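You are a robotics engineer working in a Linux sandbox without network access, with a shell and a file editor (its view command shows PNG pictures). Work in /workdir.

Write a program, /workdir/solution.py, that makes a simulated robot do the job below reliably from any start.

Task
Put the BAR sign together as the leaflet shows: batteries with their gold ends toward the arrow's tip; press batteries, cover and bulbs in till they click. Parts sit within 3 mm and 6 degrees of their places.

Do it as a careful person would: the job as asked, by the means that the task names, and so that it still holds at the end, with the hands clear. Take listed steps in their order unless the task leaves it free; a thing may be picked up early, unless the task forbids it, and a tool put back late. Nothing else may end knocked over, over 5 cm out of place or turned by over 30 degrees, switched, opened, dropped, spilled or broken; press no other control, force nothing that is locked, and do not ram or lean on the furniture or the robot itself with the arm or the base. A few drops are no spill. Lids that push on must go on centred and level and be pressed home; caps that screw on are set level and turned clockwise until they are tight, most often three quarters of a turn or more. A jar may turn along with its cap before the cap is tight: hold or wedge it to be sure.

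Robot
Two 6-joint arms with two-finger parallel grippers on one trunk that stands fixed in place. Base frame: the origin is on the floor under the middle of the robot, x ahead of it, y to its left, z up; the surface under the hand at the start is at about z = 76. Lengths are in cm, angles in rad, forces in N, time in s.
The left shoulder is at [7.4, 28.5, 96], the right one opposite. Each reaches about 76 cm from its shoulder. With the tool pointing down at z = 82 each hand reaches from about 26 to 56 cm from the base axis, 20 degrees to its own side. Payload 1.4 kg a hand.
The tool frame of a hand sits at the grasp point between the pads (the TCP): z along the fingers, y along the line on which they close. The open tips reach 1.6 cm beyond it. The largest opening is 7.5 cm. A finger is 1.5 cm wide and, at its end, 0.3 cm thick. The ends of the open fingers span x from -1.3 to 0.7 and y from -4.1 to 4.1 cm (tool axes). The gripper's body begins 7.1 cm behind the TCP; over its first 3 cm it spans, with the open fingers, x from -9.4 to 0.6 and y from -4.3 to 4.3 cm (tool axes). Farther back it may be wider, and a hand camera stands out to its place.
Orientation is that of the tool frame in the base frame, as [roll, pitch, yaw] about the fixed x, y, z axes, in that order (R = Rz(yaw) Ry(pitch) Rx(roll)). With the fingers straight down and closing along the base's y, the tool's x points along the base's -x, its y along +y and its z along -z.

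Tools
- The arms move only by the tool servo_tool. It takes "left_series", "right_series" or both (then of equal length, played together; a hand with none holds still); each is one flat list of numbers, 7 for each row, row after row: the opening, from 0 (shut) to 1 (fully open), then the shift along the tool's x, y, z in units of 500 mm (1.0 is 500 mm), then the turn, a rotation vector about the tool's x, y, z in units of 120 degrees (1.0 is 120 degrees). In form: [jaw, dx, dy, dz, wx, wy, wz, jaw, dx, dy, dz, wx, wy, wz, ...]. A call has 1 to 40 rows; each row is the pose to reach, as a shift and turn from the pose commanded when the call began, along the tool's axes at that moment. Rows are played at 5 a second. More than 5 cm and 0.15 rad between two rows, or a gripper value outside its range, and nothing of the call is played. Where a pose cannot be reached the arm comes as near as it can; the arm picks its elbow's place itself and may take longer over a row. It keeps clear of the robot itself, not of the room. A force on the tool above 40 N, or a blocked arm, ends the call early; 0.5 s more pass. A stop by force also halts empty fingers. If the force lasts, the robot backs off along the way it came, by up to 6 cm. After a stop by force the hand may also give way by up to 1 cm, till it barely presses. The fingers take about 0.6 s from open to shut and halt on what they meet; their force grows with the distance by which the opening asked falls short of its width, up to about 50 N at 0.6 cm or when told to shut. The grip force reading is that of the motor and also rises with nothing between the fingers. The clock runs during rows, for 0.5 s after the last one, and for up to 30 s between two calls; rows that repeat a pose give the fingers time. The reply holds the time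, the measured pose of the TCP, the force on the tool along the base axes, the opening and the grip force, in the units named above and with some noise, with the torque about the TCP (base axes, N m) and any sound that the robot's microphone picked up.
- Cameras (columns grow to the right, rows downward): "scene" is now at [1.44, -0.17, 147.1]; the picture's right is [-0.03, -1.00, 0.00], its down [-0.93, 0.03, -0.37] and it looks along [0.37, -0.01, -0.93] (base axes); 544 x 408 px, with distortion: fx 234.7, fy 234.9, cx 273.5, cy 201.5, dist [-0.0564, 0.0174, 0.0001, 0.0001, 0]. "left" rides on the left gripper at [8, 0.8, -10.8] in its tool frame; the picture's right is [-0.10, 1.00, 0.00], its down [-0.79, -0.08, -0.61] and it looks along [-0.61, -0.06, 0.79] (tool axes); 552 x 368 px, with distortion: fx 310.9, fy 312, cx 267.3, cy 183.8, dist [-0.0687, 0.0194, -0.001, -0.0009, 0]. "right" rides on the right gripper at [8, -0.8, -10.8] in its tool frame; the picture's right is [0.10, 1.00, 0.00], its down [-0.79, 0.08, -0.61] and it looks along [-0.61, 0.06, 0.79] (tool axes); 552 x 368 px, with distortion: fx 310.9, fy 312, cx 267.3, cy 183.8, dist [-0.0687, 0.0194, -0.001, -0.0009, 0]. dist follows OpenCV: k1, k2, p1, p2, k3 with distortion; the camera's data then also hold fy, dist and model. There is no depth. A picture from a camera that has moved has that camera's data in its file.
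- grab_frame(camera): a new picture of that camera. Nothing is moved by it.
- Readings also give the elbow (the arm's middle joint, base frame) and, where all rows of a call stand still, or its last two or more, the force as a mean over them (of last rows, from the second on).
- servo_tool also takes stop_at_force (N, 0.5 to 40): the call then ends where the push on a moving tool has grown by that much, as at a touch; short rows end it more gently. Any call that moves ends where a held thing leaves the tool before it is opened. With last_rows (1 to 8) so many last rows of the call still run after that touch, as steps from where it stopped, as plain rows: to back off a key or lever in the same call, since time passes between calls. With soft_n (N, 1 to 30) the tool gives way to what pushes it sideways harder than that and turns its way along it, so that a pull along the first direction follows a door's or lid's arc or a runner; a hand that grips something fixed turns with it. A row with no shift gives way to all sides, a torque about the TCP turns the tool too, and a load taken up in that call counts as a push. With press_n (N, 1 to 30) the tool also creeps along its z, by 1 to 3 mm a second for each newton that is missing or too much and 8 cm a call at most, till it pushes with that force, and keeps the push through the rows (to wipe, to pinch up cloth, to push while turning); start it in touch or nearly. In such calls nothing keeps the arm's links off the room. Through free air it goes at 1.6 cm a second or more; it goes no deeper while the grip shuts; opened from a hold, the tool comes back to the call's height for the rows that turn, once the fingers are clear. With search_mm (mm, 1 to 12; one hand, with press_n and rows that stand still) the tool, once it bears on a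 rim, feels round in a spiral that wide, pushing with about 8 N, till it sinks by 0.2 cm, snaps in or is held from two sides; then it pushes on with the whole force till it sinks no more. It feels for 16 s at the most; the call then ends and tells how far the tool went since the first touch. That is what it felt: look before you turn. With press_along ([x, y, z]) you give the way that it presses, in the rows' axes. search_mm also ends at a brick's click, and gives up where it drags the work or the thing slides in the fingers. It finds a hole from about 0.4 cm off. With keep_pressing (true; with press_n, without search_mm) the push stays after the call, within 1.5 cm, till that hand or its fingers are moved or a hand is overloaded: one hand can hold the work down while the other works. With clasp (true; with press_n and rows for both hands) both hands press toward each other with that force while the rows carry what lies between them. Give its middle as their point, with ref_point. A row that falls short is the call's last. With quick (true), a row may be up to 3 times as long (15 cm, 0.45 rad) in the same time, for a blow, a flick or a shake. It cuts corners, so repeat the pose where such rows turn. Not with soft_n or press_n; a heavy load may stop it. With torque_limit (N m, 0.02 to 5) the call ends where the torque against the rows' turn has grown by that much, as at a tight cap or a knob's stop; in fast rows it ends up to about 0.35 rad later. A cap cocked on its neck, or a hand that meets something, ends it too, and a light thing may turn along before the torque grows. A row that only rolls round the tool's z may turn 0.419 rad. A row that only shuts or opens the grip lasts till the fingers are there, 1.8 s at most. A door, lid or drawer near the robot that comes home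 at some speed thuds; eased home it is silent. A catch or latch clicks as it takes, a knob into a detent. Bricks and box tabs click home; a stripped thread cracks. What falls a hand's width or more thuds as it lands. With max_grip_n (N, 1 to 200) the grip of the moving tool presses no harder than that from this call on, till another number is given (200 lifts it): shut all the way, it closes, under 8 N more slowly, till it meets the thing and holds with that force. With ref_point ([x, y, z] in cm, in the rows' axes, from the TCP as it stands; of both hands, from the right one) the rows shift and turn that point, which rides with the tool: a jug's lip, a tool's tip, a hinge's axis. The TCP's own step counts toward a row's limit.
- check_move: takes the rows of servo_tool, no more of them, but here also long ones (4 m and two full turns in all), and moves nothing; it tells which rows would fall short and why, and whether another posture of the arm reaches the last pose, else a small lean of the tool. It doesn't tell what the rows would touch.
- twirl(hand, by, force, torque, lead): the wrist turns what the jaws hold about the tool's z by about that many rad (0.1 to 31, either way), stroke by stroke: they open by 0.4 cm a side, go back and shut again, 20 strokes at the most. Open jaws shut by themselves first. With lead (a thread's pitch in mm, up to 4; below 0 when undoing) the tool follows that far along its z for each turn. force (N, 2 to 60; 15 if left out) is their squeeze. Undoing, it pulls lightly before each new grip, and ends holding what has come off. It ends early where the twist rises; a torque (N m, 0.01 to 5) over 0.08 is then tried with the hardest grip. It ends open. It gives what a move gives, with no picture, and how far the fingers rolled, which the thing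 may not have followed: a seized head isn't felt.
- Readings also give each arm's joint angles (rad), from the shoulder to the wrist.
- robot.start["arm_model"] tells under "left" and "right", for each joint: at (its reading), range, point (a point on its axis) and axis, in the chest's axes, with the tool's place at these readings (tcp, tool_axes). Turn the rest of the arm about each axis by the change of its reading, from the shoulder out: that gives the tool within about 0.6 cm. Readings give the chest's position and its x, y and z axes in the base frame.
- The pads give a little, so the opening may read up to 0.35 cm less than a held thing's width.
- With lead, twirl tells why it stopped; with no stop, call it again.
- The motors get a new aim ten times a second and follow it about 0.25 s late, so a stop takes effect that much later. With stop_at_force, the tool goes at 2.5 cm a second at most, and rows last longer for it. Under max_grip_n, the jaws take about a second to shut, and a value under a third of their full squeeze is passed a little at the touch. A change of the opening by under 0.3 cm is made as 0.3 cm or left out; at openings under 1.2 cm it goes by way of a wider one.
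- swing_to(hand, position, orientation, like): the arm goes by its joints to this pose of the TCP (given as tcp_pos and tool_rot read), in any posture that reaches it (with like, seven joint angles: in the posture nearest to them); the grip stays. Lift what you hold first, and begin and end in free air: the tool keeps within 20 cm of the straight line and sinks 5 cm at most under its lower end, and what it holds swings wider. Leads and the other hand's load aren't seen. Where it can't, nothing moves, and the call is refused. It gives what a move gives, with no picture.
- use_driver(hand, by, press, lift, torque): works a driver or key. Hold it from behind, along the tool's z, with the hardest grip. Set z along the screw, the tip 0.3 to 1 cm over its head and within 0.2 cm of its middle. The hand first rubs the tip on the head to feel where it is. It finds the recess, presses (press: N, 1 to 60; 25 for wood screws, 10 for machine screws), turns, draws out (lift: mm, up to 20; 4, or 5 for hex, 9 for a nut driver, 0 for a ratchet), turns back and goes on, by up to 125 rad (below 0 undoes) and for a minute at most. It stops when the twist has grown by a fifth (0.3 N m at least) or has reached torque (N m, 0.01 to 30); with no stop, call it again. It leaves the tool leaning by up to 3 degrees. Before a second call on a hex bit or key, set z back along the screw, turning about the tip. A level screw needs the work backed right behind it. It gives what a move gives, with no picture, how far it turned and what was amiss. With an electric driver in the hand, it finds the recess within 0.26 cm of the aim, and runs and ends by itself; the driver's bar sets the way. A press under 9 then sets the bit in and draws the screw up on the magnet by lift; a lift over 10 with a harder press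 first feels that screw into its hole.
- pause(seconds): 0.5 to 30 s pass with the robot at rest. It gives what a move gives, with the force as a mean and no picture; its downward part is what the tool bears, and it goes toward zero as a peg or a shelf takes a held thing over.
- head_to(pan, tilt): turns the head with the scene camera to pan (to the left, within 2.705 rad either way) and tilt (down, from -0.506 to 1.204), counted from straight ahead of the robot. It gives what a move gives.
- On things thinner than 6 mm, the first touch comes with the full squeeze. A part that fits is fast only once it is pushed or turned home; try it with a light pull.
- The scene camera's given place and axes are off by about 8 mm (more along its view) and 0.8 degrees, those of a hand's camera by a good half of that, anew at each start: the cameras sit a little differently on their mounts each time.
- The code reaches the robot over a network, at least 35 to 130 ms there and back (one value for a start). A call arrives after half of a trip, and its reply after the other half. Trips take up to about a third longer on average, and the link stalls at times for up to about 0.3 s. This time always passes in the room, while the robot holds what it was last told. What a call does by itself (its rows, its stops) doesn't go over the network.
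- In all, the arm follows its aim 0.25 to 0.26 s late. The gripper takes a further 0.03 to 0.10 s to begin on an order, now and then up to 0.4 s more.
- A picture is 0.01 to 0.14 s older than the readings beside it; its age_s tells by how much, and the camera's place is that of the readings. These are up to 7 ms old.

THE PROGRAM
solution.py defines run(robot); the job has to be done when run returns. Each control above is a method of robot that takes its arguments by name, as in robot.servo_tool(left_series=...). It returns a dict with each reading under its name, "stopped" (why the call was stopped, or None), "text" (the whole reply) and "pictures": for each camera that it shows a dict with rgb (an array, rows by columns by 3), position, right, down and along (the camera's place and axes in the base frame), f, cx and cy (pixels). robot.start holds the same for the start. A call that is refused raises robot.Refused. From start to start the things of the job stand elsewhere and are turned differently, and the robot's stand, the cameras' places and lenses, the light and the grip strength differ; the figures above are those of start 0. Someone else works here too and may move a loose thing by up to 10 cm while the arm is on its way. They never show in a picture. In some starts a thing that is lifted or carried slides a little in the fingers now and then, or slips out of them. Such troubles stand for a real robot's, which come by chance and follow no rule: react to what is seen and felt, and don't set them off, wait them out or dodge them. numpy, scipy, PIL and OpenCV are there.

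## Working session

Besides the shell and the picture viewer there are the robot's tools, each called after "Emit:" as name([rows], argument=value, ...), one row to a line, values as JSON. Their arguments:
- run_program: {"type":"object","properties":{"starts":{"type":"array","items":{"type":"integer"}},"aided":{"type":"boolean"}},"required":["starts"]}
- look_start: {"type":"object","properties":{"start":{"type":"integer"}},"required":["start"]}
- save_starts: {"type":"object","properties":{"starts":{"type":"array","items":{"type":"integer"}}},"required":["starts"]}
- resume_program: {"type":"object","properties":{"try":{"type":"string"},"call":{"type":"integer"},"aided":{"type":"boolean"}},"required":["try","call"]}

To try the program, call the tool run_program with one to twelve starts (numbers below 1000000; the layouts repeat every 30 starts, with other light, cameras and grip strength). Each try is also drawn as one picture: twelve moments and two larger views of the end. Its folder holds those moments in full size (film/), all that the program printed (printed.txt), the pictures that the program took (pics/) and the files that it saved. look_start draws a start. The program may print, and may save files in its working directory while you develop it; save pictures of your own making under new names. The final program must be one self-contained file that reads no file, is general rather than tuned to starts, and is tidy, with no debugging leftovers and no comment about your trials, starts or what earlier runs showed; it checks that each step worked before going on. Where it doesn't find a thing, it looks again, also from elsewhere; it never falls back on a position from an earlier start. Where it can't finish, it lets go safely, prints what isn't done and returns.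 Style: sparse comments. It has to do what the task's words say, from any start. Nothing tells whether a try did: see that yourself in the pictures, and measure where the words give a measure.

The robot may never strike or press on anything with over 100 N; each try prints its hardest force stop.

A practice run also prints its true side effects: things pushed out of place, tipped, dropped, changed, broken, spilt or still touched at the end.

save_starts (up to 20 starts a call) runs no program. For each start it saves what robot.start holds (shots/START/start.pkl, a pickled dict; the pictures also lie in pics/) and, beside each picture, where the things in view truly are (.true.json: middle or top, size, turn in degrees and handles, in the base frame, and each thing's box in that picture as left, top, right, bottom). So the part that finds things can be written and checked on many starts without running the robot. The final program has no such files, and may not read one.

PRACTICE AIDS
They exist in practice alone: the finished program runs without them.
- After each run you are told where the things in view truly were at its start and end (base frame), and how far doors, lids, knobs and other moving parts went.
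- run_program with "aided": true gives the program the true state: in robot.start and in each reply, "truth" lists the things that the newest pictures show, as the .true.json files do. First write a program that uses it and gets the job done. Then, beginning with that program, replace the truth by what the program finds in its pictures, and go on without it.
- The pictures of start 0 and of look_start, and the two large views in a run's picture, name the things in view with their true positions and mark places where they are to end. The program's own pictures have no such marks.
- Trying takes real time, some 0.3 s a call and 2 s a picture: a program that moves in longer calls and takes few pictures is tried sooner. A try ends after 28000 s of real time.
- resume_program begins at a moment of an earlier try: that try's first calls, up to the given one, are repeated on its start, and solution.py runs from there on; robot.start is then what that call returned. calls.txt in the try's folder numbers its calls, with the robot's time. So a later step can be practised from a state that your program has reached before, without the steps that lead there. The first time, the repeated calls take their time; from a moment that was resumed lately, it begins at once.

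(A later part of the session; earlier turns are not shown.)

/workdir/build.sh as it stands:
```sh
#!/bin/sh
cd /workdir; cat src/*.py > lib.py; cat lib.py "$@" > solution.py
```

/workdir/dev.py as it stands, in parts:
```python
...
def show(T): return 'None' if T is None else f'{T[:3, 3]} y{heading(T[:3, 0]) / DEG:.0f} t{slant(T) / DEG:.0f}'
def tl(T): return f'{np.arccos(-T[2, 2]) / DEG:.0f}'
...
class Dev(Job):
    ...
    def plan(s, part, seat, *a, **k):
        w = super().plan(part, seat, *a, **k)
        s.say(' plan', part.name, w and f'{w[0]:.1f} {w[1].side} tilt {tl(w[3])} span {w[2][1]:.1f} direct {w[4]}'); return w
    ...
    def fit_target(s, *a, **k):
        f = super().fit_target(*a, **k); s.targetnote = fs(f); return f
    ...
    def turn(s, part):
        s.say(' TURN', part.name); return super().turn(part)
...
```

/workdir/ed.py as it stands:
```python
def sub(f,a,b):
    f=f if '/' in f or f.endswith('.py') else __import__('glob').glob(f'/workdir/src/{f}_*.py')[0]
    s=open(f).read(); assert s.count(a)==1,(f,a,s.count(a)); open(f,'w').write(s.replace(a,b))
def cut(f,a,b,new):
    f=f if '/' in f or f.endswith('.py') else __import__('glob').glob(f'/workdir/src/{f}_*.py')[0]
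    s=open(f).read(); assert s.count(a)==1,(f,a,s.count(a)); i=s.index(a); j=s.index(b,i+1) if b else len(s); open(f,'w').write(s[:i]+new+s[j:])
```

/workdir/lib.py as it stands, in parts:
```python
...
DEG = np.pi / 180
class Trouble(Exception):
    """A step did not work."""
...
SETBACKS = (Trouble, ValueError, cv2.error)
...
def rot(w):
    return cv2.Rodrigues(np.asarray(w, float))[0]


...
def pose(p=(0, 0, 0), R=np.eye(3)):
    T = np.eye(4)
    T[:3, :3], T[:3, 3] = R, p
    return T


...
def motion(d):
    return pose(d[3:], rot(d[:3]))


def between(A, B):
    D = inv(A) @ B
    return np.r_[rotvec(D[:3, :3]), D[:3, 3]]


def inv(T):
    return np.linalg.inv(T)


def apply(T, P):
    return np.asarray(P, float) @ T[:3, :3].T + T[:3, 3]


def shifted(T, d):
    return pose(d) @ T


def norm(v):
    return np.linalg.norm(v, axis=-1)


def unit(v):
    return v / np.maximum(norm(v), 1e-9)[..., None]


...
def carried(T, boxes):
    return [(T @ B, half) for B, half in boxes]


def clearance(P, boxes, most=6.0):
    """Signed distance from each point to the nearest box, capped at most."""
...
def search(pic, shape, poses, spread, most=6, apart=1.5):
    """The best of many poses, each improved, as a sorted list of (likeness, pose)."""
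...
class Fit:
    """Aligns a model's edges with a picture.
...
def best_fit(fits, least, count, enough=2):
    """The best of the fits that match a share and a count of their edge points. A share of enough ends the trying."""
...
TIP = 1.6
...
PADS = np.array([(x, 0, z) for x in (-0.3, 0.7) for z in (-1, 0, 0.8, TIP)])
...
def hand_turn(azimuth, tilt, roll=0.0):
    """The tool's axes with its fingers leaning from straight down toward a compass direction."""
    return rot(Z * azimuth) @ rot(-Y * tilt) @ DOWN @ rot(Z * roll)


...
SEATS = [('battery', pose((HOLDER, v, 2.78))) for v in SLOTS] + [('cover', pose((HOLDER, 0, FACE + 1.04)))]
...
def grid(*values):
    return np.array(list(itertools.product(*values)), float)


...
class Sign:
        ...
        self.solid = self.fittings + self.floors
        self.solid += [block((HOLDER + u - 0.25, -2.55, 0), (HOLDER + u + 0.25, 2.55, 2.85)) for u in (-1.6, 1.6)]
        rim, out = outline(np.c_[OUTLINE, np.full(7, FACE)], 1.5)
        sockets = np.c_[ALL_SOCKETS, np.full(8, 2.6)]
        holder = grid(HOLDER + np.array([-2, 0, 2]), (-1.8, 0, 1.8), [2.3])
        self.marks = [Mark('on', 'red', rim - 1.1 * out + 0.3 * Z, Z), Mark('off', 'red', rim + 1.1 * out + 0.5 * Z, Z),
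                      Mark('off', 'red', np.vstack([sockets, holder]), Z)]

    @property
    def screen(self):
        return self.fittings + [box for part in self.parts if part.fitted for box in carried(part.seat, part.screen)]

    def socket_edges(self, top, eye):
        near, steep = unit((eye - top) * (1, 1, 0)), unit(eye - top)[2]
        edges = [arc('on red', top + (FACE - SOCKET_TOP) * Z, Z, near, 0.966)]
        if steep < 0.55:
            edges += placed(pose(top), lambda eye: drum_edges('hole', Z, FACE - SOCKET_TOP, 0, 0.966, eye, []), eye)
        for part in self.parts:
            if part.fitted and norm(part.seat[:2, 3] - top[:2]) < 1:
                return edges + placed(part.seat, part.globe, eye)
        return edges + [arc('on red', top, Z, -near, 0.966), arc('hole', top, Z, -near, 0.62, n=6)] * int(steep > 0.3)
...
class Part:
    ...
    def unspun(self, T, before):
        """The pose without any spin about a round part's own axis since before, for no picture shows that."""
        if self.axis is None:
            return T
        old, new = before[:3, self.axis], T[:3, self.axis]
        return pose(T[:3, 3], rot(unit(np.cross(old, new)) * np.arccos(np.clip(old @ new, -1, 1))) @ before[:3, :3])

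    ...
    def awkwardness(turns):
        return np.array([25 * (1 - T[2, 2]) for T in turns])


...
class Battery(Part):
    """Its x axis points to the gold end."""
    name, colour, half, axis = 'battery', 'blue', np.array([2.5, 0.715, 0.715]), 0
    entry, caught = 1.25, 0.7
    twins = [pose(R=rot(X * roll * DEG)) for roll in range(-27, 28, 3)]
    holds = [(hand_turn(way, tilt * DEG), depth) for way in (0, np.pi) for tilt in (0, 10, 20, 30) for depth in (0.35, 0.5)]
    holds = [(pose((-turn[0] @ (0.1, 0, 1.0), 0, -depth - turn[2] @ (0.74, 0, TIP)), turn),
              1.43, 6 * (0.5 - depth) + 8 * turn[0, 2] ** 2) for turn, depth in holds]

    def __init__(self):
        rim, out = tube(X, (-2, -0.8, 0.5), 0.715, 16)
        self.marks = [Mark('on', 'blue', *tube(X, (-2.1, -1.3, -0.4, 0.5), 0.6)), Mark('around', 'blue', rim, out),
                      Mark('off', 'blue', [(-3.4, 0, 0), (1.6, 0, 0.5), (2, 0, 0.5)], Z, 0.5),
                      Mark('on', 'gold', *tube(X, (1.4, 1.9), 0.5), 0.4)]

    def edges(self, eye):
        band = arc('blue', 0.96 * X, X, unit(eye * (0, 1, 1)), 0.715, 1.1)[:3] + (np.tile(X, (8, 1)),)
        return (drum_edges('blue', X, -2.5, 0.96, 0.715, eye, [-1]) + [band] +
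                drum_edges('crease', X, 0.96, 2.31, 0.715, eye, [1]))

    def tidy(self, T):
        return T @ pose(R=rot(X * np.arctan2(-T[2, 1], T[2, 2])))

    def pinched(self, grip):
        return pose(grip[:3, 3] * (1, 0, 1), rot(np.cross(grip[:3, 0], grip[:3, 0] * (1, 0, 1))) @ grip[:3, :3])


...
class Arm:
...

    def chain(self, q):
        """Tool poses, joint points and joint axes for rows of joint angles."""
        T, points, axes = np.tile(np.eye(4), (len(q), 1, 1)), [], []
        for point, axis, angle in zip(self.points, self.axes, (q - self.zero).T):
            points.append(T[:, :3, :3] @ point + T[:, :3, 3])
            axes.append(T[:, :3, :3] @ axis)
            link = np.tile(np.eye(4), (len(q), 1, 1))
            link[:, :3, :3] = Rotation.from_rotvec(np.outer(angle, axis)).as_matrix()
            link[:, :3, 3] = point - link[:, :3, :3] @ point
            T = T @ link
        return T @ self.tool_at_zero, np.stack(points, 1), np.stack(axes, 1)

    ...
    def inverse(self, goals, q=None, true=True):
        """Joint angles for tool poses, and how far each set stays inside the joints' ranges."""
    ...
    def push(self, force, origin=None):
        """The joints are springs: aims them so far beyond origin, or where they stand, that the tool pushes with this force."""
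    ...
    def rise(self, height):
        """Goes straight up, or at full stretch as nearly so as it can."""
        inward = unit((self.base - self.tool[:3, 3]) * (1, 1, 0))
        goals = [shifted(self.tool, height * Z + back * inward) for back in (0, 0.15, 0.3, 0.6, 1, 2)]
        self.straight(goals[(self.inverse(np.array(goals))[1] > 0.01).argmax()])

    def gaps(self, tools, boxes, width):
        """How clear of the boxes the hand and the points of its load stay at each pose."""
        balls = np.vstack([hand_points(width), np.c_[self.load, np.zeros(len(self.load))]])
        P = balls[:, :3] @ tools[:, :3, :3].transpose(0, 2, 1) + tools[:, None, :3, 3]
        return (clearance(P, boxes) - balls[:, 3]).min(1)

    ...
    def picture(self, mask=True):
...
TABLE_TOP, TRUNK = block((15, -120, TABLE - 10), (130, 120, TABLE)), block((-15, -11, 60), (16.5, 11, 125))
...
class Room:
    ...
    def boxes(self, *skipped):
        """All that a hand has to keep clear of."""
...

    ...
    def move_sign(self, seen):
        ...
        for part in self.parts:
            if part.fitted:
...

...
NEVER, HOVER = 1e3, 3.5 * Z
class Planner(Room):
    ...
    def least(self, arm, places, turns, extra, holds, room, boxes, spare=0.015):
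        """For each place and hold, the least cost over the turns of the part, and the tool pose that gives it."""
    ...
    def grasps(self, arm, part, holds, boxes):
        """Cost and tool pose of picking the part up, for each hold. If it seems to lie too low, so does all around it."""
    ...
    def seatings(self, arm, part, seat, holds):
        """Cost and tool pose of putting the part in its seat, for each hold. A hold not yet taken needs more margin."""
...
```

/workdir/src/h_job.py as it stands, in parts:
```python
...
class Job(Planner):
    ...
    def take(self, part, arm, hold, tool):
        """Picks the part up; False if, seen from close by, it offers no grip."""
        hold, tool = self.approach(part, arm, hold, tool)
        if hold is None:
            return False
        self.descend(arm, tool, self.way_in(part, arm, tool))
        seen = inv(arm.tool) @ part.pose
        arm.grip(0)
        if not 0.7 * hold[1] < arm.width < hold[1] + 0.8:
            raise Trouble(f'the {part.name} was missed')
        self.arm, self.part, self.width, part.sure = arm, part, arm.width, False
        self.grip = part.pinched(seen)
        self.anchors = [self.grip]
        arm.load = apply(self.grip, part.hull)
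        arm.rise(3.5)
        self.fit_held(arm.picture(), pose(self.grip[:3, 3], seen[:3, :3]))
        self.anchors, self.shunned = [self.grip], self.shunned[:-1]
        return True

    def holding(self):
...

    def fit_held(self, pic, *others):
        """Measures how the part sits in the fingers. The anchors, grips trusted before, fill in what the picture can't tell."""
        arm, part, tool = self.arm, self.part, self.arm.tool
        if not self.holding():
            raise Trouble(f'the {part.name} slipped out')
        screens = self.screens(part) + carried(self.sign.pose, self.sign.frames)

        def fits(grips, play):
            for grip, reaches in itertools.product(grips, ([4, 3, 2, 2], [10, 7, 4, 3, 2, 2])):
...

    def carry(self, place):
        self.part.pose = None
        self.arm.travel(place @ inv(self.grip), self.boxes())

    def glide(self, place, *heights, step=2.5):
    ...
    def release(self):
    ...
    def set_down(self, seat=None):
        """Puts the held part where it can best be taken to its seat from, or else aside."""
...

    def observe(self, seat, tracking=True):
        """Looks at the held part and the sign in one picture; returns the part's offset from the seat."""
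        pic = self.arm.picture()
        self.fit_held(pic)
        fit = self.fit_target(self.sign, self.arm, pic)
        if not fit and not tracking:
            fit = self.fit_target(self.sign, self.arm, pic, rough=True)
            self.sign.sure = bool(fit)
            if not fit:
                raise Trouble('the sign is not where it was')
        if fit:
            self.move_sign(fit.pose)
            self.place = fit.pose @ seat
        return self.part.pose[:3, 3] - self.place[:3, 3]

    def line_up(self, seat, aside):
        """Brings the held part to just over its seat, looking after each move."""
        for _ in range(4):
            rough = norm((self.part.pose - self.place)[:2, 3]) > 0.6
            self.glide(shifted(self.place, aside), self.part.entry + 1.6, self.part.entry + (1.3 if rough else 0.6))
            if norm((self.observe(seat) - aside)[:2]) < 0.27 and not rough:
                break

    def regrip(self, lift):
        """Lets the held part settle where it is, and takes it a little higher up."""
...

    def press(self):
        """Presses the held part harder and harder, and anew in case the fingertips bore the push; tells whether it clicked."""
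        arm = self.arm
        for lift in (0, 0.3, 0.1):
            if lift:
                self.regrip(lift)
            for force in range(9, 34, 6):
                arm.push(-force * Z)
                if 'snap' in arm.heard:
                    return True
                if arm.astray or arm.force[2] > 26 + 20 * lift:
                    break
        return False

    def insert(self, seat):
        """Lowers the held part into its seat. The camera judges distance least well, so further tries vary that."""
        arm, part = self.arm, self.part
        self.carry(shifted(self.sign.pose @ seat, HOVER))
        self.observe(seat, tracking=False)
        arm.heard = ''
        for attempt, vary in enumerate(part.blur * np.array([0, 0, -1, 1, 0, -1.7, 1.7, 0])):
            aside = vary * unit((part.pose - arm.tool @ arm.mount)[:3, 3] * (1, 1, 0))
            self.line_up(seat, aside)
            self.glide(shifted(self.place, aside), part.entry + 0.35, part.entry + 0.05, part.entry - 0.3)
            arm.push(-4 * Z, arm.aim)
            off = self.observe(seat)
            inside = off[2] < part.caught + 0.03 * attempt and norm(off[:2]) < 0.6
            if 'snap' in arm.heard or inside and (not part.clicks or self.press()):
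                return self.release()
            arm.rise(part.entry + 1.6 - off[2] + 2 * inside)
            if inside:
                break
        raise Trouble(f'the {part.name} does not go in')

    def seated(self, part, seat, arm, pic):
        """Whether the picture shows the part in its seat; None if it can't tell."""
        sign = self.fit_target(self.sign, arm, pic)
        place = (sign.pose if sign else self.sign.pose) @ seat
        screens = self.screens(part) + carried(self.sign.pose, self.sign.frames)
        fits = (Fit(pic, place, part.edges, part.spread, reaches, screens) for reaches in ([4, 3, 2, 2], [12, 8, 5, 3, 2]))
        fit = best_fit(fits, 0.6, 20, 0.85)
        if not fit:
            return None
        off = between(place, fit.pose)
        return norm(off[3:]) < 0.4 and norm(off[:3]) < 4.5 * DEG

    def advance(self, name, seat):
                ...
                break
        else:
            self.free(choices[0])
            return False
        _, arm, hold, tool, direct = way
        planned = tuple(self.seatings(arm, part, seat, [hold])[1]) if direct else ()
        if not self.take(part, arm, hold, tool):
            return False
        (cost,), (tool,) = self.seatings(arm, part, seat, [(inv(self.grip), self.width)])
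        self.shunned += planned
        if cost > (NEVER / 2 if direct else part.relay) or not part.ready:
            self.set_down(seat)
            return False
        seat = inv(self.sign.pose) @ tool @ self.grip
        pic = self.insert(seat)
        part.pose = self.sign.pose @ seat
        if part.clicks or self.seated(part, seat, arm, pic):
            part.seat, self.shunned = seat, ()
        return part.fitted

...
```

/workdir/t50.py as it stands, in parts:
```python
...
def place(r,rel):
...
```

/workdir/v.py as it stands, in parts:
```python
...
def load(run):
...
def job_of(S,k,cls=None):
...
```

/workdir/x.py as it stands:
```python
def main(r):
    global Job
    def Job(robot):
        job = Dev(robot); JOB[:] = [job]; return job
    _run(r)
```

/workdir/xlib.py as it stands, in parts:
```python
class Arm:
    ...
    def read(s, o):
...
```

```bash
cd /workdir && diff -rq src src_bak_047; cat > e60.py <<'E'
from ed import *
# held-part tracking
cut('h','    def fit_held(self, pic, *others):','    def carry(self, place):','''    def fit_held(self, pic, *others, low=False):
        """Measures how the part sits in the fingers. The anchors, grips trusted before, fill in what the picture can't tell."""
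        arm, part, tool = self.arm, self.part, self.arm.tool
        if not self.holding():
            raise Trouble(f'the {part.name} slipped out')
        screens = self.screens(part) + carried(self.sign.pose, self.sign.frames)
        blind = low and isinstance(part, Bulb)  # the socket's outlines would be taken for the stem's

        def fits(grips, play):
            for grip, reaches in itertools.product(grips, ([4, 3, 2, 2], [10, 7, 4, 3, 2, 2])):
                fit = Fit(pic, tool @ grip, part.globe if blind else part.edges, play, reaches, screens, tool @ pose(grip[:3, 3]))
                fit.grip = part.unspun(inv(tool) @ fit.pose, self.grip)
                if blind:
                    fit.grip[:3, :3] = self.grip[:3, :3]
                fit.slip = min(norm(between(anchor, fit.grip) * (2, 2, 2, 1, 1, 1)) for anchor in self.anchors)
                fit.score -= 8 * fit.slip
                if clearance(PADS, carried(fit.grip, part.solid)).min() < 0:
                    yield fit

        known = [*self.anchors, *others, *(self.anchors[0] @ roll for roll in part.rolls if not blind)]
        fit = best_fit(fits(known, part.play * (1 if others else 0.5)), 0.66, 10, 0.8)
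        if not fit or fit.slip > 0.4:
            steps = grid([0], np.arange(-3, 4) * 0.15, [0], np.arange(-3, 4) * 0.4, [0], np.arange(-3, 4) * 0.4)
            middle = pose(self.grip[:3, 3])
            poses = tool @ middle @ np.array([motion(d) for d in steps]) @ inv(middle) @ self.grip
            grips = [inv(tool) @ T for _, T in search(pic, part, poses, [0.06] * 3 + [0.2] * 3, 4, 0.5)]
            fit = best_fit(fits(known + grips, part.play * 1.3), 0.55, 0)
        if fit and fit.count >= 10:
            self.grip, self.width = fit.grip, arm.width
            self.anchors = [fit.grip] * int(fit.slip > (0.4 if low else 0.2)) + self.anchors
        part.pose = tool @ self.grip
        arm.load = apply(self.grip, part.hull)
        return fit

''')
sub('h','''        self.arm, self.part, self.width, part.sure = arm, part, arm.width, False
''','''        self.arm, self.part, self.width, part.sure, arm.heard = arm, part, arm.width, False, ''
''')
cut('h','    def observe(self, seat, tracking=True):','    def line_up(self','''    def suited(self, seat):
        """The cost of seating the part as it is held, and the seat turned to suit that grip."""
        (cost,), (tool,) = self.seatings(self.arm, self.part, seat, [(inv(self.grip), self.width)])
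        return cost, inv(self.sign.pose) @ tool @ self.grip

    def observe(self, seat, low=True):
        """Looks at the held part and the sign in one picture; returns the part's offset from the seat."""
        pic = self.arm.picture()
        self.fit_held(pic, low=low)
        fit = self.fit_target(self.sign, self.arm, pic)
        if not fit and not low:
            fit = self.fit_target(self.sign, self.arm, pic, rough=True)
            self.sign.sure = bool(fit)
            if not fit:
                raise Trouble('the sign is not where it was')
        if fit:
            self.move_sign(fit.pose)
            self.place = fit.pose @ seat
        return self.part.pose[:3, 3] - self.place[:3, 3]

    def poise(self, seat):
        """Holds the part well above its seat, where its grip is seen best. Returns the seat, turned anew after a slip."""
        for _ in range(3):
            before = self.grip
            self.carry(shifted(self.sign.pose @ seat, HOVER))
            self.observe(seat, low=False)
            if norm(between(before, self.grip)[:3]) < 4 * DEG:
                return seat
            cost, seat = self.suited(seat)
            if cost > NEVER / 2:
                break
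        raise Trouble(f'the {self.part.name} has turned in the fingers')

''')
cut('h','    def press(self):','    def seated(self','''    def press(self):
        """Presses the held part harder and harder, and anew in case the fingertips bore the push; tells whether it clicked."""
        arm = self.arm
        for lift in (0, 0.3, 0.1):
            if lift:
                self.regrip(lift)
            for force in range(9, 34, 6):
                arm.push(-force * Z)
                if arm.clicked:
                    return True
                if arm.astray or arm.force[2] > 26 + 20 * lift:
                    break
        return False

    def insert(self, seat):
        """Lowers the held part into its seat. The camera judges distance least well, so further tries vary that."""
        arm, part = self.arm, self.part
        for attempt, vary in enumerate(part.blur * np.array([0, 0, -1, 1, 0, -1.7, 1.7, 0])):
            seat = self.poise(seat)
            aside = vary * unit((part.pose - arm.tool @ arm.mount)[:3, 3] * (1, 1, 0))
            self.line_up(seat, aside)
            self.glide(shifted(self.place, aside), part.entry + 0.35, part.entry + 0.05, part.entry - 0.3)
            arm.push(-4 * Z, arm.aim)
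            off = self.observe(seat)
            inside = off[2] < part.caught + 0.03 * attempt and norm(off[:2]) < 0.6
            if arm.clicked or inside and (not part.clicks or self.press()):
                return
            for move in (lambda: arm.push(-Z), lambda: arm.rise(0.5)):
                move()
                if arm.clicked:  # it slid in as the push came off, and would now lift the sign
                    return
            arm.rise(HOVER[2] - off[2] - 0.5)
            if inside:
                break
        raise Trouble(f'the {part.name} does not go in')

''')
cut('h','''        (cost,), (tool,) = self.seatings(arm, part, seat, [(inv(self.grip), self.width)])
        self.shunned += planned''','''        part.pose = self.sign.pose @ seat''','''        cost, seat = self.suited(seat)
        self.shunned += planned
        if cost > (NEVER / 2 if direct else part.relay) or not part.ready:
            self.set_down(seat)
            return False
        try:
            self.insert(seat)
        except SETBACKS:
            if not arm.clicked:
                raise
        pic = self.release()
''')
sub('e','''    def chain(self, q):''','''    @property
    def clicked(self):
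        return 'snap' in self.heard

    def chain(self, q):''')
E
sed -n '/def advance/,/def empty_hands/p' src/h_job.py | tail -16; grep -n "heard" src/*.py
```

```text
        planned = tuple(self.seatings(arm, part, seat, [hold])[1]) if direct else ()
        if not self.take(part, arm, hold, tool):
            return False
        (cost,), (tool,) = self.seatings(arm, part, seat, [(inv(self.grip), self.width)])
        self.shunned += planned
        if cost > (NEVER / 2 if direct else part.relay) or not part.ready:
            self.set_down(seat)
            return False
        seat = inv(self.sign.pose) @ tool @ self.grip
        pic = self.insert(seat)
        part.pose = self.sign.pose @ seat
        if part.clicks or self.seated(part, seat, arm, pic):
            part.seat, self.shunned = seat, ()
        return part.fitted

    def empty_hands(self, name=None, seat=None):
src/e_arm.py:26:        self.heard, self.load = '', np.zeros((0, 3))
src/e_arm.py:132:            self.heard += reply.get('heard') or ''
src/e_arm.py:245:        self.heard += reply.get('heard') or ''
src/h_job.py:288:                if 'snap' in arm.heard:
src/h_job.py:299:        arm.heard = ''
src/h_job.py:307:            if 'snap' in arm.heard or inside and (not part.clicks or self.press()):
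```

```bash
cd /workdir && python3 - <<'E'
s=open('e60.py').read()
a='''            for move in (lambda: arm.push(-Z), lambda: arm.rise(0.5)):
                move()
                if arm.clicked:  # it slid in as the push came off, and would now lift the sign
                    return
            arm.rise(HOVER[2] - off[2] - 0.5)
'''
b='''            arm.push(-Z)
            arm.rise(0.4)
            if arm.clicked:  # a part can slide home as the push comes off; lifting on would take the sign along
                return
            arm.rise(HOVER[2] - off[2] - 0.4)
'''
assert a in s; s=s.replace(a,b)
s+='''
sub('d',"""              1.43, 6 * (0.5 - depth) + 8 * turn[0, 2] ** 2) for turn, depth in holds]
""","""              1.43, 6 * (0.5 - depth) + 8 * turn[0, 2] ** 2) for turn, depth in holds]
    skewed = [(pose(R=hand_turn(way, 0)) @ pose((-0.2, 0, 0.35 - TIP)), 5.0, 6) for way in (np.pi / 2, -np.pi / 2)]
""")
sub('d',"""        return pose(grip[:3, 3] * (1, 0, 1), rot(np.cross(grip[:3, 0], grip[:3, 0] * (1, 0, 1))) @ grip[:3, :3])
""","""        axis = grip[:3, 0]
        squared = axis * (Y if abs(axis[1]) > 0.7 else X + Z)
        return pose(grip[:3, 3] * (1, 0, 1), rot(np.cross(axis, squared)) @ grip[:3, :3])
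""")
sub('d','''+"'''"+'''"""Its x axis points to the gold end."""'''+"''','''"+'''"""Its x axis points to the gold end. Where there is no room beside it, it is fetched by its ends."""'''+"'''"+''')
sub('g',"    def grasps(self, arm, part, holds, boxes):","    def grasps(self, arm, part, holds, boxes, extra=0):")
sub('g',"""        cost, tools = self.least(arm, part.pose[None], part.twins, part.awkwardness(part.twins), holds, part.room, boxes)
        return cost[0], tools[0]""","""        extra = part.awkwardness(part.twins) + extra
        cost, tools = self.least(arm, part.pose[None], part.twins, extra, holds, part.room, boxes)
        return cost[0], tools[0]""")
sub('h',"""            (cost,), (tool,) = self.grasps(arm, part, [hold], self.boxes(part))
""","""            swerves = [norm(between(moved, part.pose @ twin @ hold[0])[:3]) for twin in part.twins]
            (cost,), (tool,) = self.grasps(arm, part, [hold], self.boxes(part), swerves)
""")
sub('/workdir/dev.py',"def fit_held(s, pic, *o):","def fit_held(s, pic, *o, **k):")
sub('/workdir/dev.py',"super().fit_held(pic, *o)","super().fit_held(pic, *o, **k)")
'''
open('e60.py','w').write(s)
E
python3 e60.py && ./build.sh dev.py x.py && cat > t62.py <<'E'
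exec(open('/workdir/v.py').read().split("if __name__")[0])
P,S=load('050_start28'); job=job_of(S,61 if 61 in S else 65); job.shunned=()
b=[p for p in job.loose if p.name=='battery'][0]; print(show(b.pose), 'edge', apply(job.board.pose,np.array([-22.,-15,0])), apply(inv(job.board.pose),b.pose[:3,3]))
T=b.pose.copy()
for dx in (0,.3,.6,.75,-.5,-1):
    b.pose=shifted(T,dx*X); w=job.plan(b,SEATS[1][1])
    print(dx,w and f'{w[0]:.1f} {w[1].side} tilt {tl(w[3])} z {w[3][:3,2]} x {w[3][:3,0]} span {w[2][1]} direct {w[4]}')
E
python3 t62.py; awk 'length>130' lib.py
```

```text
[37.37 17.78 76.62] y89 t3 edge [38.68 17.26 77.2 ] [-22.55 -16.3   -0.58]
0 21.0 left tilt 9 z [ 0.16 -0.05 -0.99] x [-0.99  0.01 -0.16] span 5.0 direct False
0.3 22.6 left tilt 18 z [ 0.31 -0.05 -0.95] x [-0.95  0.01 -0.31] span 5.0 direct False
0.6 None
0.75 None
-0.5 18.1 left tilt 7 z [ 0.1  -0.05 -0.99] x [-0.99  0.02 -0.1 ] span 5.0 direct False
-1 4.4 left tilt 13 z [-0.   -0.22 -0.98] x [ 0.02  0.98 -0.22] span 1.43 direct True
```

```bash
cd /workdir && python3 - <<'E'
from ed import *
sub('d',"""    skewed = [(pose(R=hand_turn(way, 0)) @ pose((-0.2, 0, 0.35 - TIP)), 5.0, 6) for way in (np.pi / 2, -np.pi / 2)]
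""","""    skewed = [(pose(R=hand_turn(way, 0)) @ pose((across, 0, depth - TIP)), 5.0, 6 + 8 * abs(across + 0.2))
              for way in (np.pi / 2, -np.pi / 2) for across, depth in ((-0.2, 0.35), (-0.45, 0.35), (0, 0.25), (0.2, 0.2))]
""")
E
./build.sh dev.py x.py && python3 t62.py
```

```text
[37.37 17.78 76.62] y89 t3 edge [38.68 17.26 77.2 ] [-22.55 -16.3   -0.58]
0 19.4 left tilt 4 z [ 0.05 -0.05 -1.  ] x [-1.    0.02 -0.05] span 5.0 direct False
0.3 21.6 left tilt 7 z [ 0.1  -0.05 -0.99] x [-0.99  0.02 -0.1 ] span 5.0 direct False
0.6 None
0.75 None
-0.5 18.1 left tilt 7 z [ 0.1  -0.05 -0.99] x [-0.99  0.02 -0.1 ] span 5.0 direct False
-1 4.4 left tilt 13 z [-0.   -0.22 -0.98] x [ 0.02  0.98 -0.22] span 1.43 direct True
```

```bash
cd /workdir && cat > t63.py <<'E'
exec(open('/workdir/v.py').read().split("if __name__")[0])
P,S=load('050_start28'); job=job_of(S,61); job.shunned=()
b=[p for p in job.loose if p.name=='battery'][0]; arm=job.arms[0]
print(arm.limits.round(2).tolist())
b.pose=job.board.pose@pose((-22.5,-15.715,-1.2+.715))
for h in b.skewed:
    tools=np.array([b.pose@t@h[0] for t in b.twins[::3]])
    print(h[0][:3,3],'tbl',arm.gaps(tools,[TABLE_TOP],6.6),'brd',arm.gaps(tools,carried(job.board.pose,job.board.solid),6.6),'m',arm.inverse(shifted(tools,HOVER))[1].round(1))
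w=job.plan(b,SEATS[1][1]); print(w and (w[0],tl(w[3])))
E
python3 t63.py
```

```text
[[-2.58, 3.02], [-1.54, 2.06], [0.24, 3.05], [-1.54, 1.54], [0.03, 3.11], [-2.06, 2.06]]
[0.   0.2  1.25] tbl [0.17 0.22 0.29 0.37 0.28 0.22 0.16] brd [-0.54 -0.45 -0.37 -0.19 -0.08 -0.06 -0.02] m [0.1 0.3 0.5 0.7 1.  1.  0.7]
[0.   0.45 1.25] tbl [0.05 0.14 0.25 0.37 0.32 0.29 0.27] brd [-0.54 -0.57 -0.4  -0.34 -0.33 -0.21 -0.13] m [0.1 0.3 0.5 0.7 0.9 1.  0.7]
[0.   0.   1.35] tbl [0.35 0.38 0.42 0.47 0.35 0.25 0.16] brd [-0.36 -0.29 -0.24 -0.09  0.06  0.16  0.2 ] m [0.1 0.3 0.5 0.7 1.  1.  0.7]
[-0.  -0.2  1.4] tbl [0.48 0.49 0.5  0.52 0.37 0.23 0.11] brd [-0.23 -0.12 -0.08 -0.01  0.1   0.23  0.37] m [0.1 0.3 0.5 0.7 1.  1.  0.7]
[ 0.   -0.2   1.25] tbl [0.16 0.22 0.28 0.37 0.29 0.22 0.17] brd [-0.08  0.01  0.13  0.17  0.13  0.09  0.07] m [-0.8 -0.7 -0.7 -0.6 -0.6 -0.6 -0.6]
[ 0.   -0.45  1.25] tbl [0.27 0.29 0.32 0.37 0.25 0.14 0.05] brd [0.14 0.24 0.36 0.42 0.37 0.33 0.3 ] m [-0.8 -0.7 -0.7 -0.6 -0.6 -0.6 -0.6]
[0.   0.   1.35] tbl [0.16 0.25 0.35 0.47 0.42 0.38 0.35] brd [-0.13 -0.11 -0.08 -0.03 -0.05 -0.07 -0.06] m [-0.8 -0.7 -0.7 -0.6 -0.6 -0.6 -0.6]
[-0.   0.2  1.4] tbl [0.11 0.23 0.37 0.52 0.5  0.49 0.48] brd [-0.33 -0.32 -0.23 -0.23 -0.24 -0.24 -0.21] m [-0.8 -0.7 -0.7 -0.6 -0.6 -0.6 -0.6]
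(np.float64(21.68774711635207), '15')
```

```bash
cd /workdir && python3 - <<'E'
from ed import *
sub('d',"""    skewed = [(pose(R=hand_turn(way, 0)) @ pose((across, 0, depth - TIP)), 5.0, 6 + 8 * abs(across + 0.2))
              for way in (np.pi / 2, -np.pi / 2) for across, depth in ((-0.2, 0.35), (-0.45, 0.35), (0, 0.25), (0.2, 0.2))]
""","""    skewed = [(pose(R=hand_turn(way * np.pi / 2, 0)) @ pose((across, 0, depth - TIP)), 5.0, 6 + 8 * abs(across + 0.2))
              for way in (1, -1) for across, depth in ((-0.45, 0.35), (-0.2, 0.35), (0, 0.25), (0.2, 0.2), (0.4, 0.2))]
""")
E
./build.sh dev.py x.py && python3 t62.py; awk 'length>130' lib.py; cp -r src src_bak_055
```

```text
[37.37 17.78 76.62] y89 t3 edge [38.68 17.26 77.2 ] [-22.55 -16.3   -0.58]
0 19.4 left tilt 4 z [ 0.05 -0.05 -1.  ] x [-1.    0.02 -0.05] span 5.0 direct False
0.3 21.6 left tilt 7 z [ 0.1  -0.05 -0.99] x [-0.99  0.02 -0.1 ] span 5.0 direct False
0.6 26.0 left tilt 4 z [ 0.05 -0.05 -1.  ] x [-1.    0.02 -0.05] span 5.0 direct False
0.75 None
-0.5 18.1 left tilt 7 z [ 0.1  -0.05 -0.99] x [-0.99  0.02 -0.1 ] span 5.0 direct False
-1 4.4 left tilt 13 z [-0.   -0.22 -0.98] x [ 0.02  0.98 -0.22] span 1.43 direct True
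```

Emit:
run_program(starts=[28,25], aided=true)

```text
start 28: the program ran to its end; ended at 919 s after 494 calls; force stops 0; side effects: none; picture: runs/055_start28/film.png
truly, at the start (base frame, cm): cream letter tile middle [57.1, -35.5, 78.2], turned 17.0 degrees; yellow letter tile middle [66.8, -18.1, 78.2], turned 70.0 degrees; teal letter tile middle [56.2, -20.8, 78.2], turned -8.0 degrees; yellow globe bulb middle [43.9, -21.5, 79.9], turned -90.0 degrees; yellow globe bulb middle [49.7, -21.5, 79.9], turned -90.0 degrees; white globe bulb middle [43.9, -33.5, 79.9], turned -90.0 degrees; white globe bulb middle [49.7, -33.5, 79.9], turned -90.0 degrees; yellow globe bulb middle [49.7, -27.5, 79.9], turned -90.0 degrees; yellow globe bulb middle [49.7, -39.5, 79.9], turned -90.0 degrees; white globe bulb middle [43.9, -39.5, 79.9], turned -90.0 degrees; yellow globe bulb middle [43.9, -27.5, 79.9], turned -90.0 degrees; battery middle [39.1, 17.0, 76.7], turned 88.0 degrees; battery middle [38.4, 31.9, 76.7], turned 115.0 degrees; battery cover middle [69.6, -41.1, 78.2], turned -136.0 degrees; blunt pencil middle [42.5, -65.1, 76.4], turned -91.0 degrees; blunt pencil middle [44.7, -65.1, 76.4], turned -90.0 degrees
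truly, at the end (base frame, cm): cream letter tile middle [55.9, 21.0, 80.0], turned -90.0 degrees; yellow letter tile middle [55.9, 15.5, 80.0], turned -90.0 degrees; teal letter tile middle [55.9, 10.2, 80.0], turned -90.0 degrees; yellow globe bulb middle [61.9, 5.6, 81.2], turned -28.0 degrees; yellow globe bulb middle [56.0, 0.2, 81.2], turned -59.0 degrees; white globe bulb middle [60.9, 15.2, 81.2], turned 2.0 degrees; white globe bulb middle [50.9, 15.2, 81.2], turned 166.0 degrees; yellow globe bulb middle [49.9, 5.6, 81.2], turned -43.0 degrees; yellow globe bulb middle [50.9, 23.7, 81.2], turned -151.0 degrees; white globe bulb middle [55.9, 5.0, 81.2], turned 1.0 degrees; yellow globe bulb middle [60.9, 23.7, 81.2], turned 1.0 degrees; battery cover middle [55.9, 28.5, 80.1], turned -90.0 degrees; teal t-shirt middle [29.1, 68.9, 79.1], its own corners (two of the hem, then the upper outer ends) [[25.9, 67.8, 76.9], [28.5, 67.1, 76.1], [34.9, 60.3, 76.1], [26.4, 78.9, 76.2]], the middle of its top edge [33.5, 70.6, 76.2], 21% lying open; blunt pencil middle [42.5, -65.1, 76.4], turned -91.0 degrees; blunt pencil middle [44.7, -65.1, 76.4], turned -90.0 degrees; folded booklet middle [51.0, 58.0, 76.1], turned 5.0 degrees
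truly, parts that move: coin tube rack slides from 0 (shut) to 40 (open) mm: -0 at the start, -0 to -0 on the way, -0 at the end; coin sorter crank turns from 0 (shut) to 360 (open) degrees: -0 at the start, -0 to -0 on the way, -0 at the end

start 25: the program ran to its end; ended at 875 s after 486 calls; force stops 0; side effects: none; picture: runs/055_start25/film.png
truly, at the start (base frame, cm): cream letter tile middle [56.7, -32.0, 78.2], turned -90.0 degrees; yellow letter tile middle [60.2, -23.6, 78.2], turned -172.0 degrees; teal letter tile middle [56.7, -40.0, 78.2], turned -90.0 degrees; yellow globe bulb middle [43.9, -21.5, 79.9], turned -90.0 degrees; yellow globe bulb middle [49.7, -21.5, 79.9], turned -90.0 degrees; white globe bulb middle [43.9, -33.5, 79.9], turned -90.0 degrees; white globe bulb middle [49.7, -33.5, 79.9], turned -90.0 degrees; yellow globe bulb middle [49.7, -27.5, 79.9], turned -90.0 degrees; yellow globe bulb middle [49.7, -39.5, 79.9], turned -90.0 degrees; white globe bulb middle [43.9, -39.5, 79.9], turned -90.0 degrees; yellow globe bulb middle [43.9, -27.5, 79.9], turned -90.0 degrees; battery middle [36.8, 14.1, 76.7], turned -28.0 degrees; battery middle [35.7, 22.3, 76.7], turned 137.0 degrees; battery cover middle [64.1, -36.6, 78.2], turned -97.0 degrees; blunt pencil middle [42.5, -65.1, 76.4], turned -91.0 degrees; blunt pencil middle [44.7, -65.1, 76.4], turned -90.0 degrees
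truly, at the end (base frame, cm): cream letter tile middle [55.9, 20.9, 80.0], turned -90.0 degrees; yellow letter tile middle [55.9, 15.5, 80.0], turned -90.0 degrees; teal letter tile middle [55.9, 10.1, 80.0], turned -90.0 degrees; yellow globe bulb middle [61.9, 5.5, 81.2], turned -45.0 degrees; yellow globe bulb middle [55.9, 0.1, 81.2], turned -75.0 degrees; white globe bulb middle [60.9, 15.1, 81.2], turned -14.0 degrees; white globe bulb middle [50.9, 15.1, 81.2], turned -31.0 degrees; yellow globe bulb middle [49.9, 5.5, 81.2], turned -72.0 degrees; yellow globe bulb middle [50.9, 23.6, 81.2], turned 26.0 degrees; white globe bulb middle [55.9, 4.9, 81.2], turned -106.0 degrees; yellow globe bulb middle [60.9, 23.6, 81.2], turned -30.0 degrees; battery cover middle [55.9, 28.4, 80.1], turned 90.0 degrees; teal t-shirt middle [29.1, 68.9, 79.1], its own corners (two of the hem, then the upper outer ends) [[25.9, 67.8, 76.9], [28.5, 67.1, 76.1], [34.9, 60.3, 76.1], [26.4, 78.9, 76.2]], the middle of its top edge [33.5, 70.6, 76.2], 21% lying open; blunt pencil middle [42.5, -65.1, 76.4], turned -91.0 degrees; blunt pencil middle [44.7, -65.1, 76.4], turned -90.0 degrees; folded booklet middle [51.0, 58.0, 76.1], turned 5.0 degrees
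truly, parts that move: coin tube rack slides from 0 (shut) to 40 (open) mm: -0 at the start, -0 to -0 on the way, -0 at the end; coin sorter crank turns from 0 (shut) to 360 (open) degrees: -0 at the start, -0 to -0 on the way, -0 at the end
```

```bash
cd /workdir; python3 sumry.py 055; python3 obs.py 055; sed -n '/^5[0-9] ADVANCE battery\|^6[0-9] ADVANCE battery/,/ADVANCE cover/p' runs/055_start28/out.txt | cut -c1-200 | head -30
```

```text
055_start25 t831 real1137:  30:bat....P 58:bat...P 79:cov_ 101:cov......P 132:B_ 147:B...S 166:A_ 181:A...S 200:R_ 215:R...S 234:whi_ 251:whi...P 272:whi...P 295:whi_ 311:whi....P 334:yel...P 358:yel_ 375:yel.....P 400:yel...P 423:yel....P 447:yel_ 463:yel...P || The sign is assembled.
055_start28 t876 real1153:  30:bat[a finger met something] 42:bat...P 67:bat_ 81:bat...P 103:cov_ 121:cov...P 142:B_ 159:B...S 178:A_ 195:A...S 214:R_ 229:R...S 248:whi_ 265:whi...P 286:whi...P 309:whi_ 326:whi...P 347:yel...P 371:yel_ 388:yel...P 409:yel...P 432:yel...P 454:yel_ 471:yel...P || The sign is assembled.
055_start25 
 30:bat (-1,1,32.9) (-3,2,13.9) (0,-2,19.4) (0,2,3.6) snap15
 58:bat (2,0,33.3) (-1,1,15.3) (-1,-2,3.7) snap6
 101:cov (-2,2,31.6) (-1,1,20.3) (-2,0,14.8) (-1,1,29.6) (-1,0,16.8) (0,1,0.7) snap16
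 147:B (-1,2,34.2) (-2,1,9.8) (-1,0,0.5)
 181:A (1,0,34.0) (-1,-1,12.0) (0,0,0.0)
 215:R (-1,2,35.7) (-2,1,12.3) (-2,0,0.9)
 251:whi (0,3,30.3) (0,0,15.1) (-1,0,1.9) snap16
 272:whi (0,-2,35.3) (-1,1,13.9) (-1,-1,2.1) snap16
 311:whi (0,-1,32.7) (1,-3,15.2) (1,-2,16.1) (0,0,1.8) snap17
 334:yel (-3,3,35.6) (1,2,18.6) (0,-1,1.0) snap16
 375:yel (-1,4,33.5) (-3,1,13.2) (-3,0,13.3) (-1,2,14.4) (0,0,1.2) snap15
 400:yel (1,-3,35.9) (0,-1,17.0) (0,1,0.6) snap16
 423:yel (-2,0,34.6) (1,1,31.9) (0,-2,12.8) (0,1,0.6) snap16
 463:yel (1,1,34.7) (-1,-1,14.6) (-1,0,2.6) snap15
055_start28 
 42:bat (0,0,36.1) (-1,1,17.3) (0,2,3.9) snap14
 81:bat (-2,0,34.4) (-1,1,18.3) (-1,-1,4.3) snap15
 121:cov (-3,0,31.7) (-1,0,21.2) (0,0,0.7) snap16
 159:B (-3,2,35.6) (0,1,11.0) (-1,0,0.0)
 195:A (-1,1,35.5) (-2,1,11.1) (0,0,-0.3)
 229:R (-2,2,36.7) (-1,2,9.2) (-1,0,1.0)
 265:whi (-2,2,34.0) (1,-1,25.2) (-1,0,2.8) snap14
 286:whi (-2,-4,32.2) (0,-2,11.7) (0,0,0.9) snap17
 326:whi (-2,3,35.6) (0,0,18.1) (-2,-1,3.6) snap15
 347:yel (-3,2,30.9) (0,0,19.1) (1,0,0.8) snap15
 388:yel (-3,-2,37.7) (0,1,16.2) (0,0,0.3) snap16
 409:yel (-1,-3,35.9) (-1,0,15.3) (0,1,0.3) snap15
 432:yel (-2,1,35.7) (-1,0,15.6) (0,0,0.7) snap16
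 471:yel (0,0,36.4) (0,1,17.5) (0,-1,1.6) snap15
67 ADVANCE battery [-13.27  -1.49] t 122 real 148
67  plan battery 20.2 left tilt 2 span 5.0 direct False
69  spot battery 67/0.99 [37.22 17.91 76.91] y89 t4 T[39.1, 17.0, 76.7] y88 t0
70   landed [-0.09  0.04  0.02]
73   held 50/1.00 d[-0.07  0.04 -0.06] [-1.4 -0.  -0.1] w4.9 at [-0.36  0.04  1.36]
73  set down 
75   held 45/0.90 d[-0.01 -0.    0.04] [ 0.2 -0.  -0.6] w4.9 at [-0.37  0.03  1.4 ]
81  spot battery 61/0.90 [32.75 11.29 76.92] y-23 t1 T[34.6, 10.5, 76.7] y-24 t0
81 ADVANCE battery [-13.27  -1.49] t 147 real 185
81  plan battery 3.6 left tilt 9 span 1.4 direct True
83  spot battery 62/0.91 [32.87 11.23 76.95] y-23 t1 T[34.6, 10.5, 76.7] y-24 t0
84   landed [-0.01  0.11  0.03]
87   held 30/1.00 d[-0.02 -0.03 -0.02] [-0.1 -1.8 -0.4] w1.27 at [ 0.1  -0.03  1.36]
89   obs [-0.16  0.05  3.44] [-0.1 -0.1 -0.1] sign 169/0.94 held 30/1.00 d[ 0.02  0.01 -0.02] [0.  0.1 0.2] w1.27 T[54.3, 28.5, 83.5] y-90 t8
91   obs [-0.09  0.14  1.83] [0.4 0.  0.2] sign 123/0.94 held 30/1.00 d[ 0.01 -0.   -0.01] [-0.   0.2 -0.2] w1.27 T[54.4, 28.6, 81.9] y-90 t8
94   obs [-0.09 -0.1   0.43] [-0.2  0.1 -0.5] sign 114/0.93 held 21/0.88 d[-0. -0. -0.] [ 0.  -0.1  0.2] w1.27 T[54.4, 28.4, 80.5] y-91 t8
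    96 servo l 5  [54.37 28.28 80.94] F [ 2.3 -0.5 15.1] w 1.27  snap
96   pressed True
101  REVIEW
103 board [54.14 -4.4  77.2 ] y-89 t0 sign [54.31 16.24 77.2 ] y-89 t0
103 AUDIT [0.85 0.86]
103 ADVANCE cover [-13.27   0.  ] t 180 real 241
```

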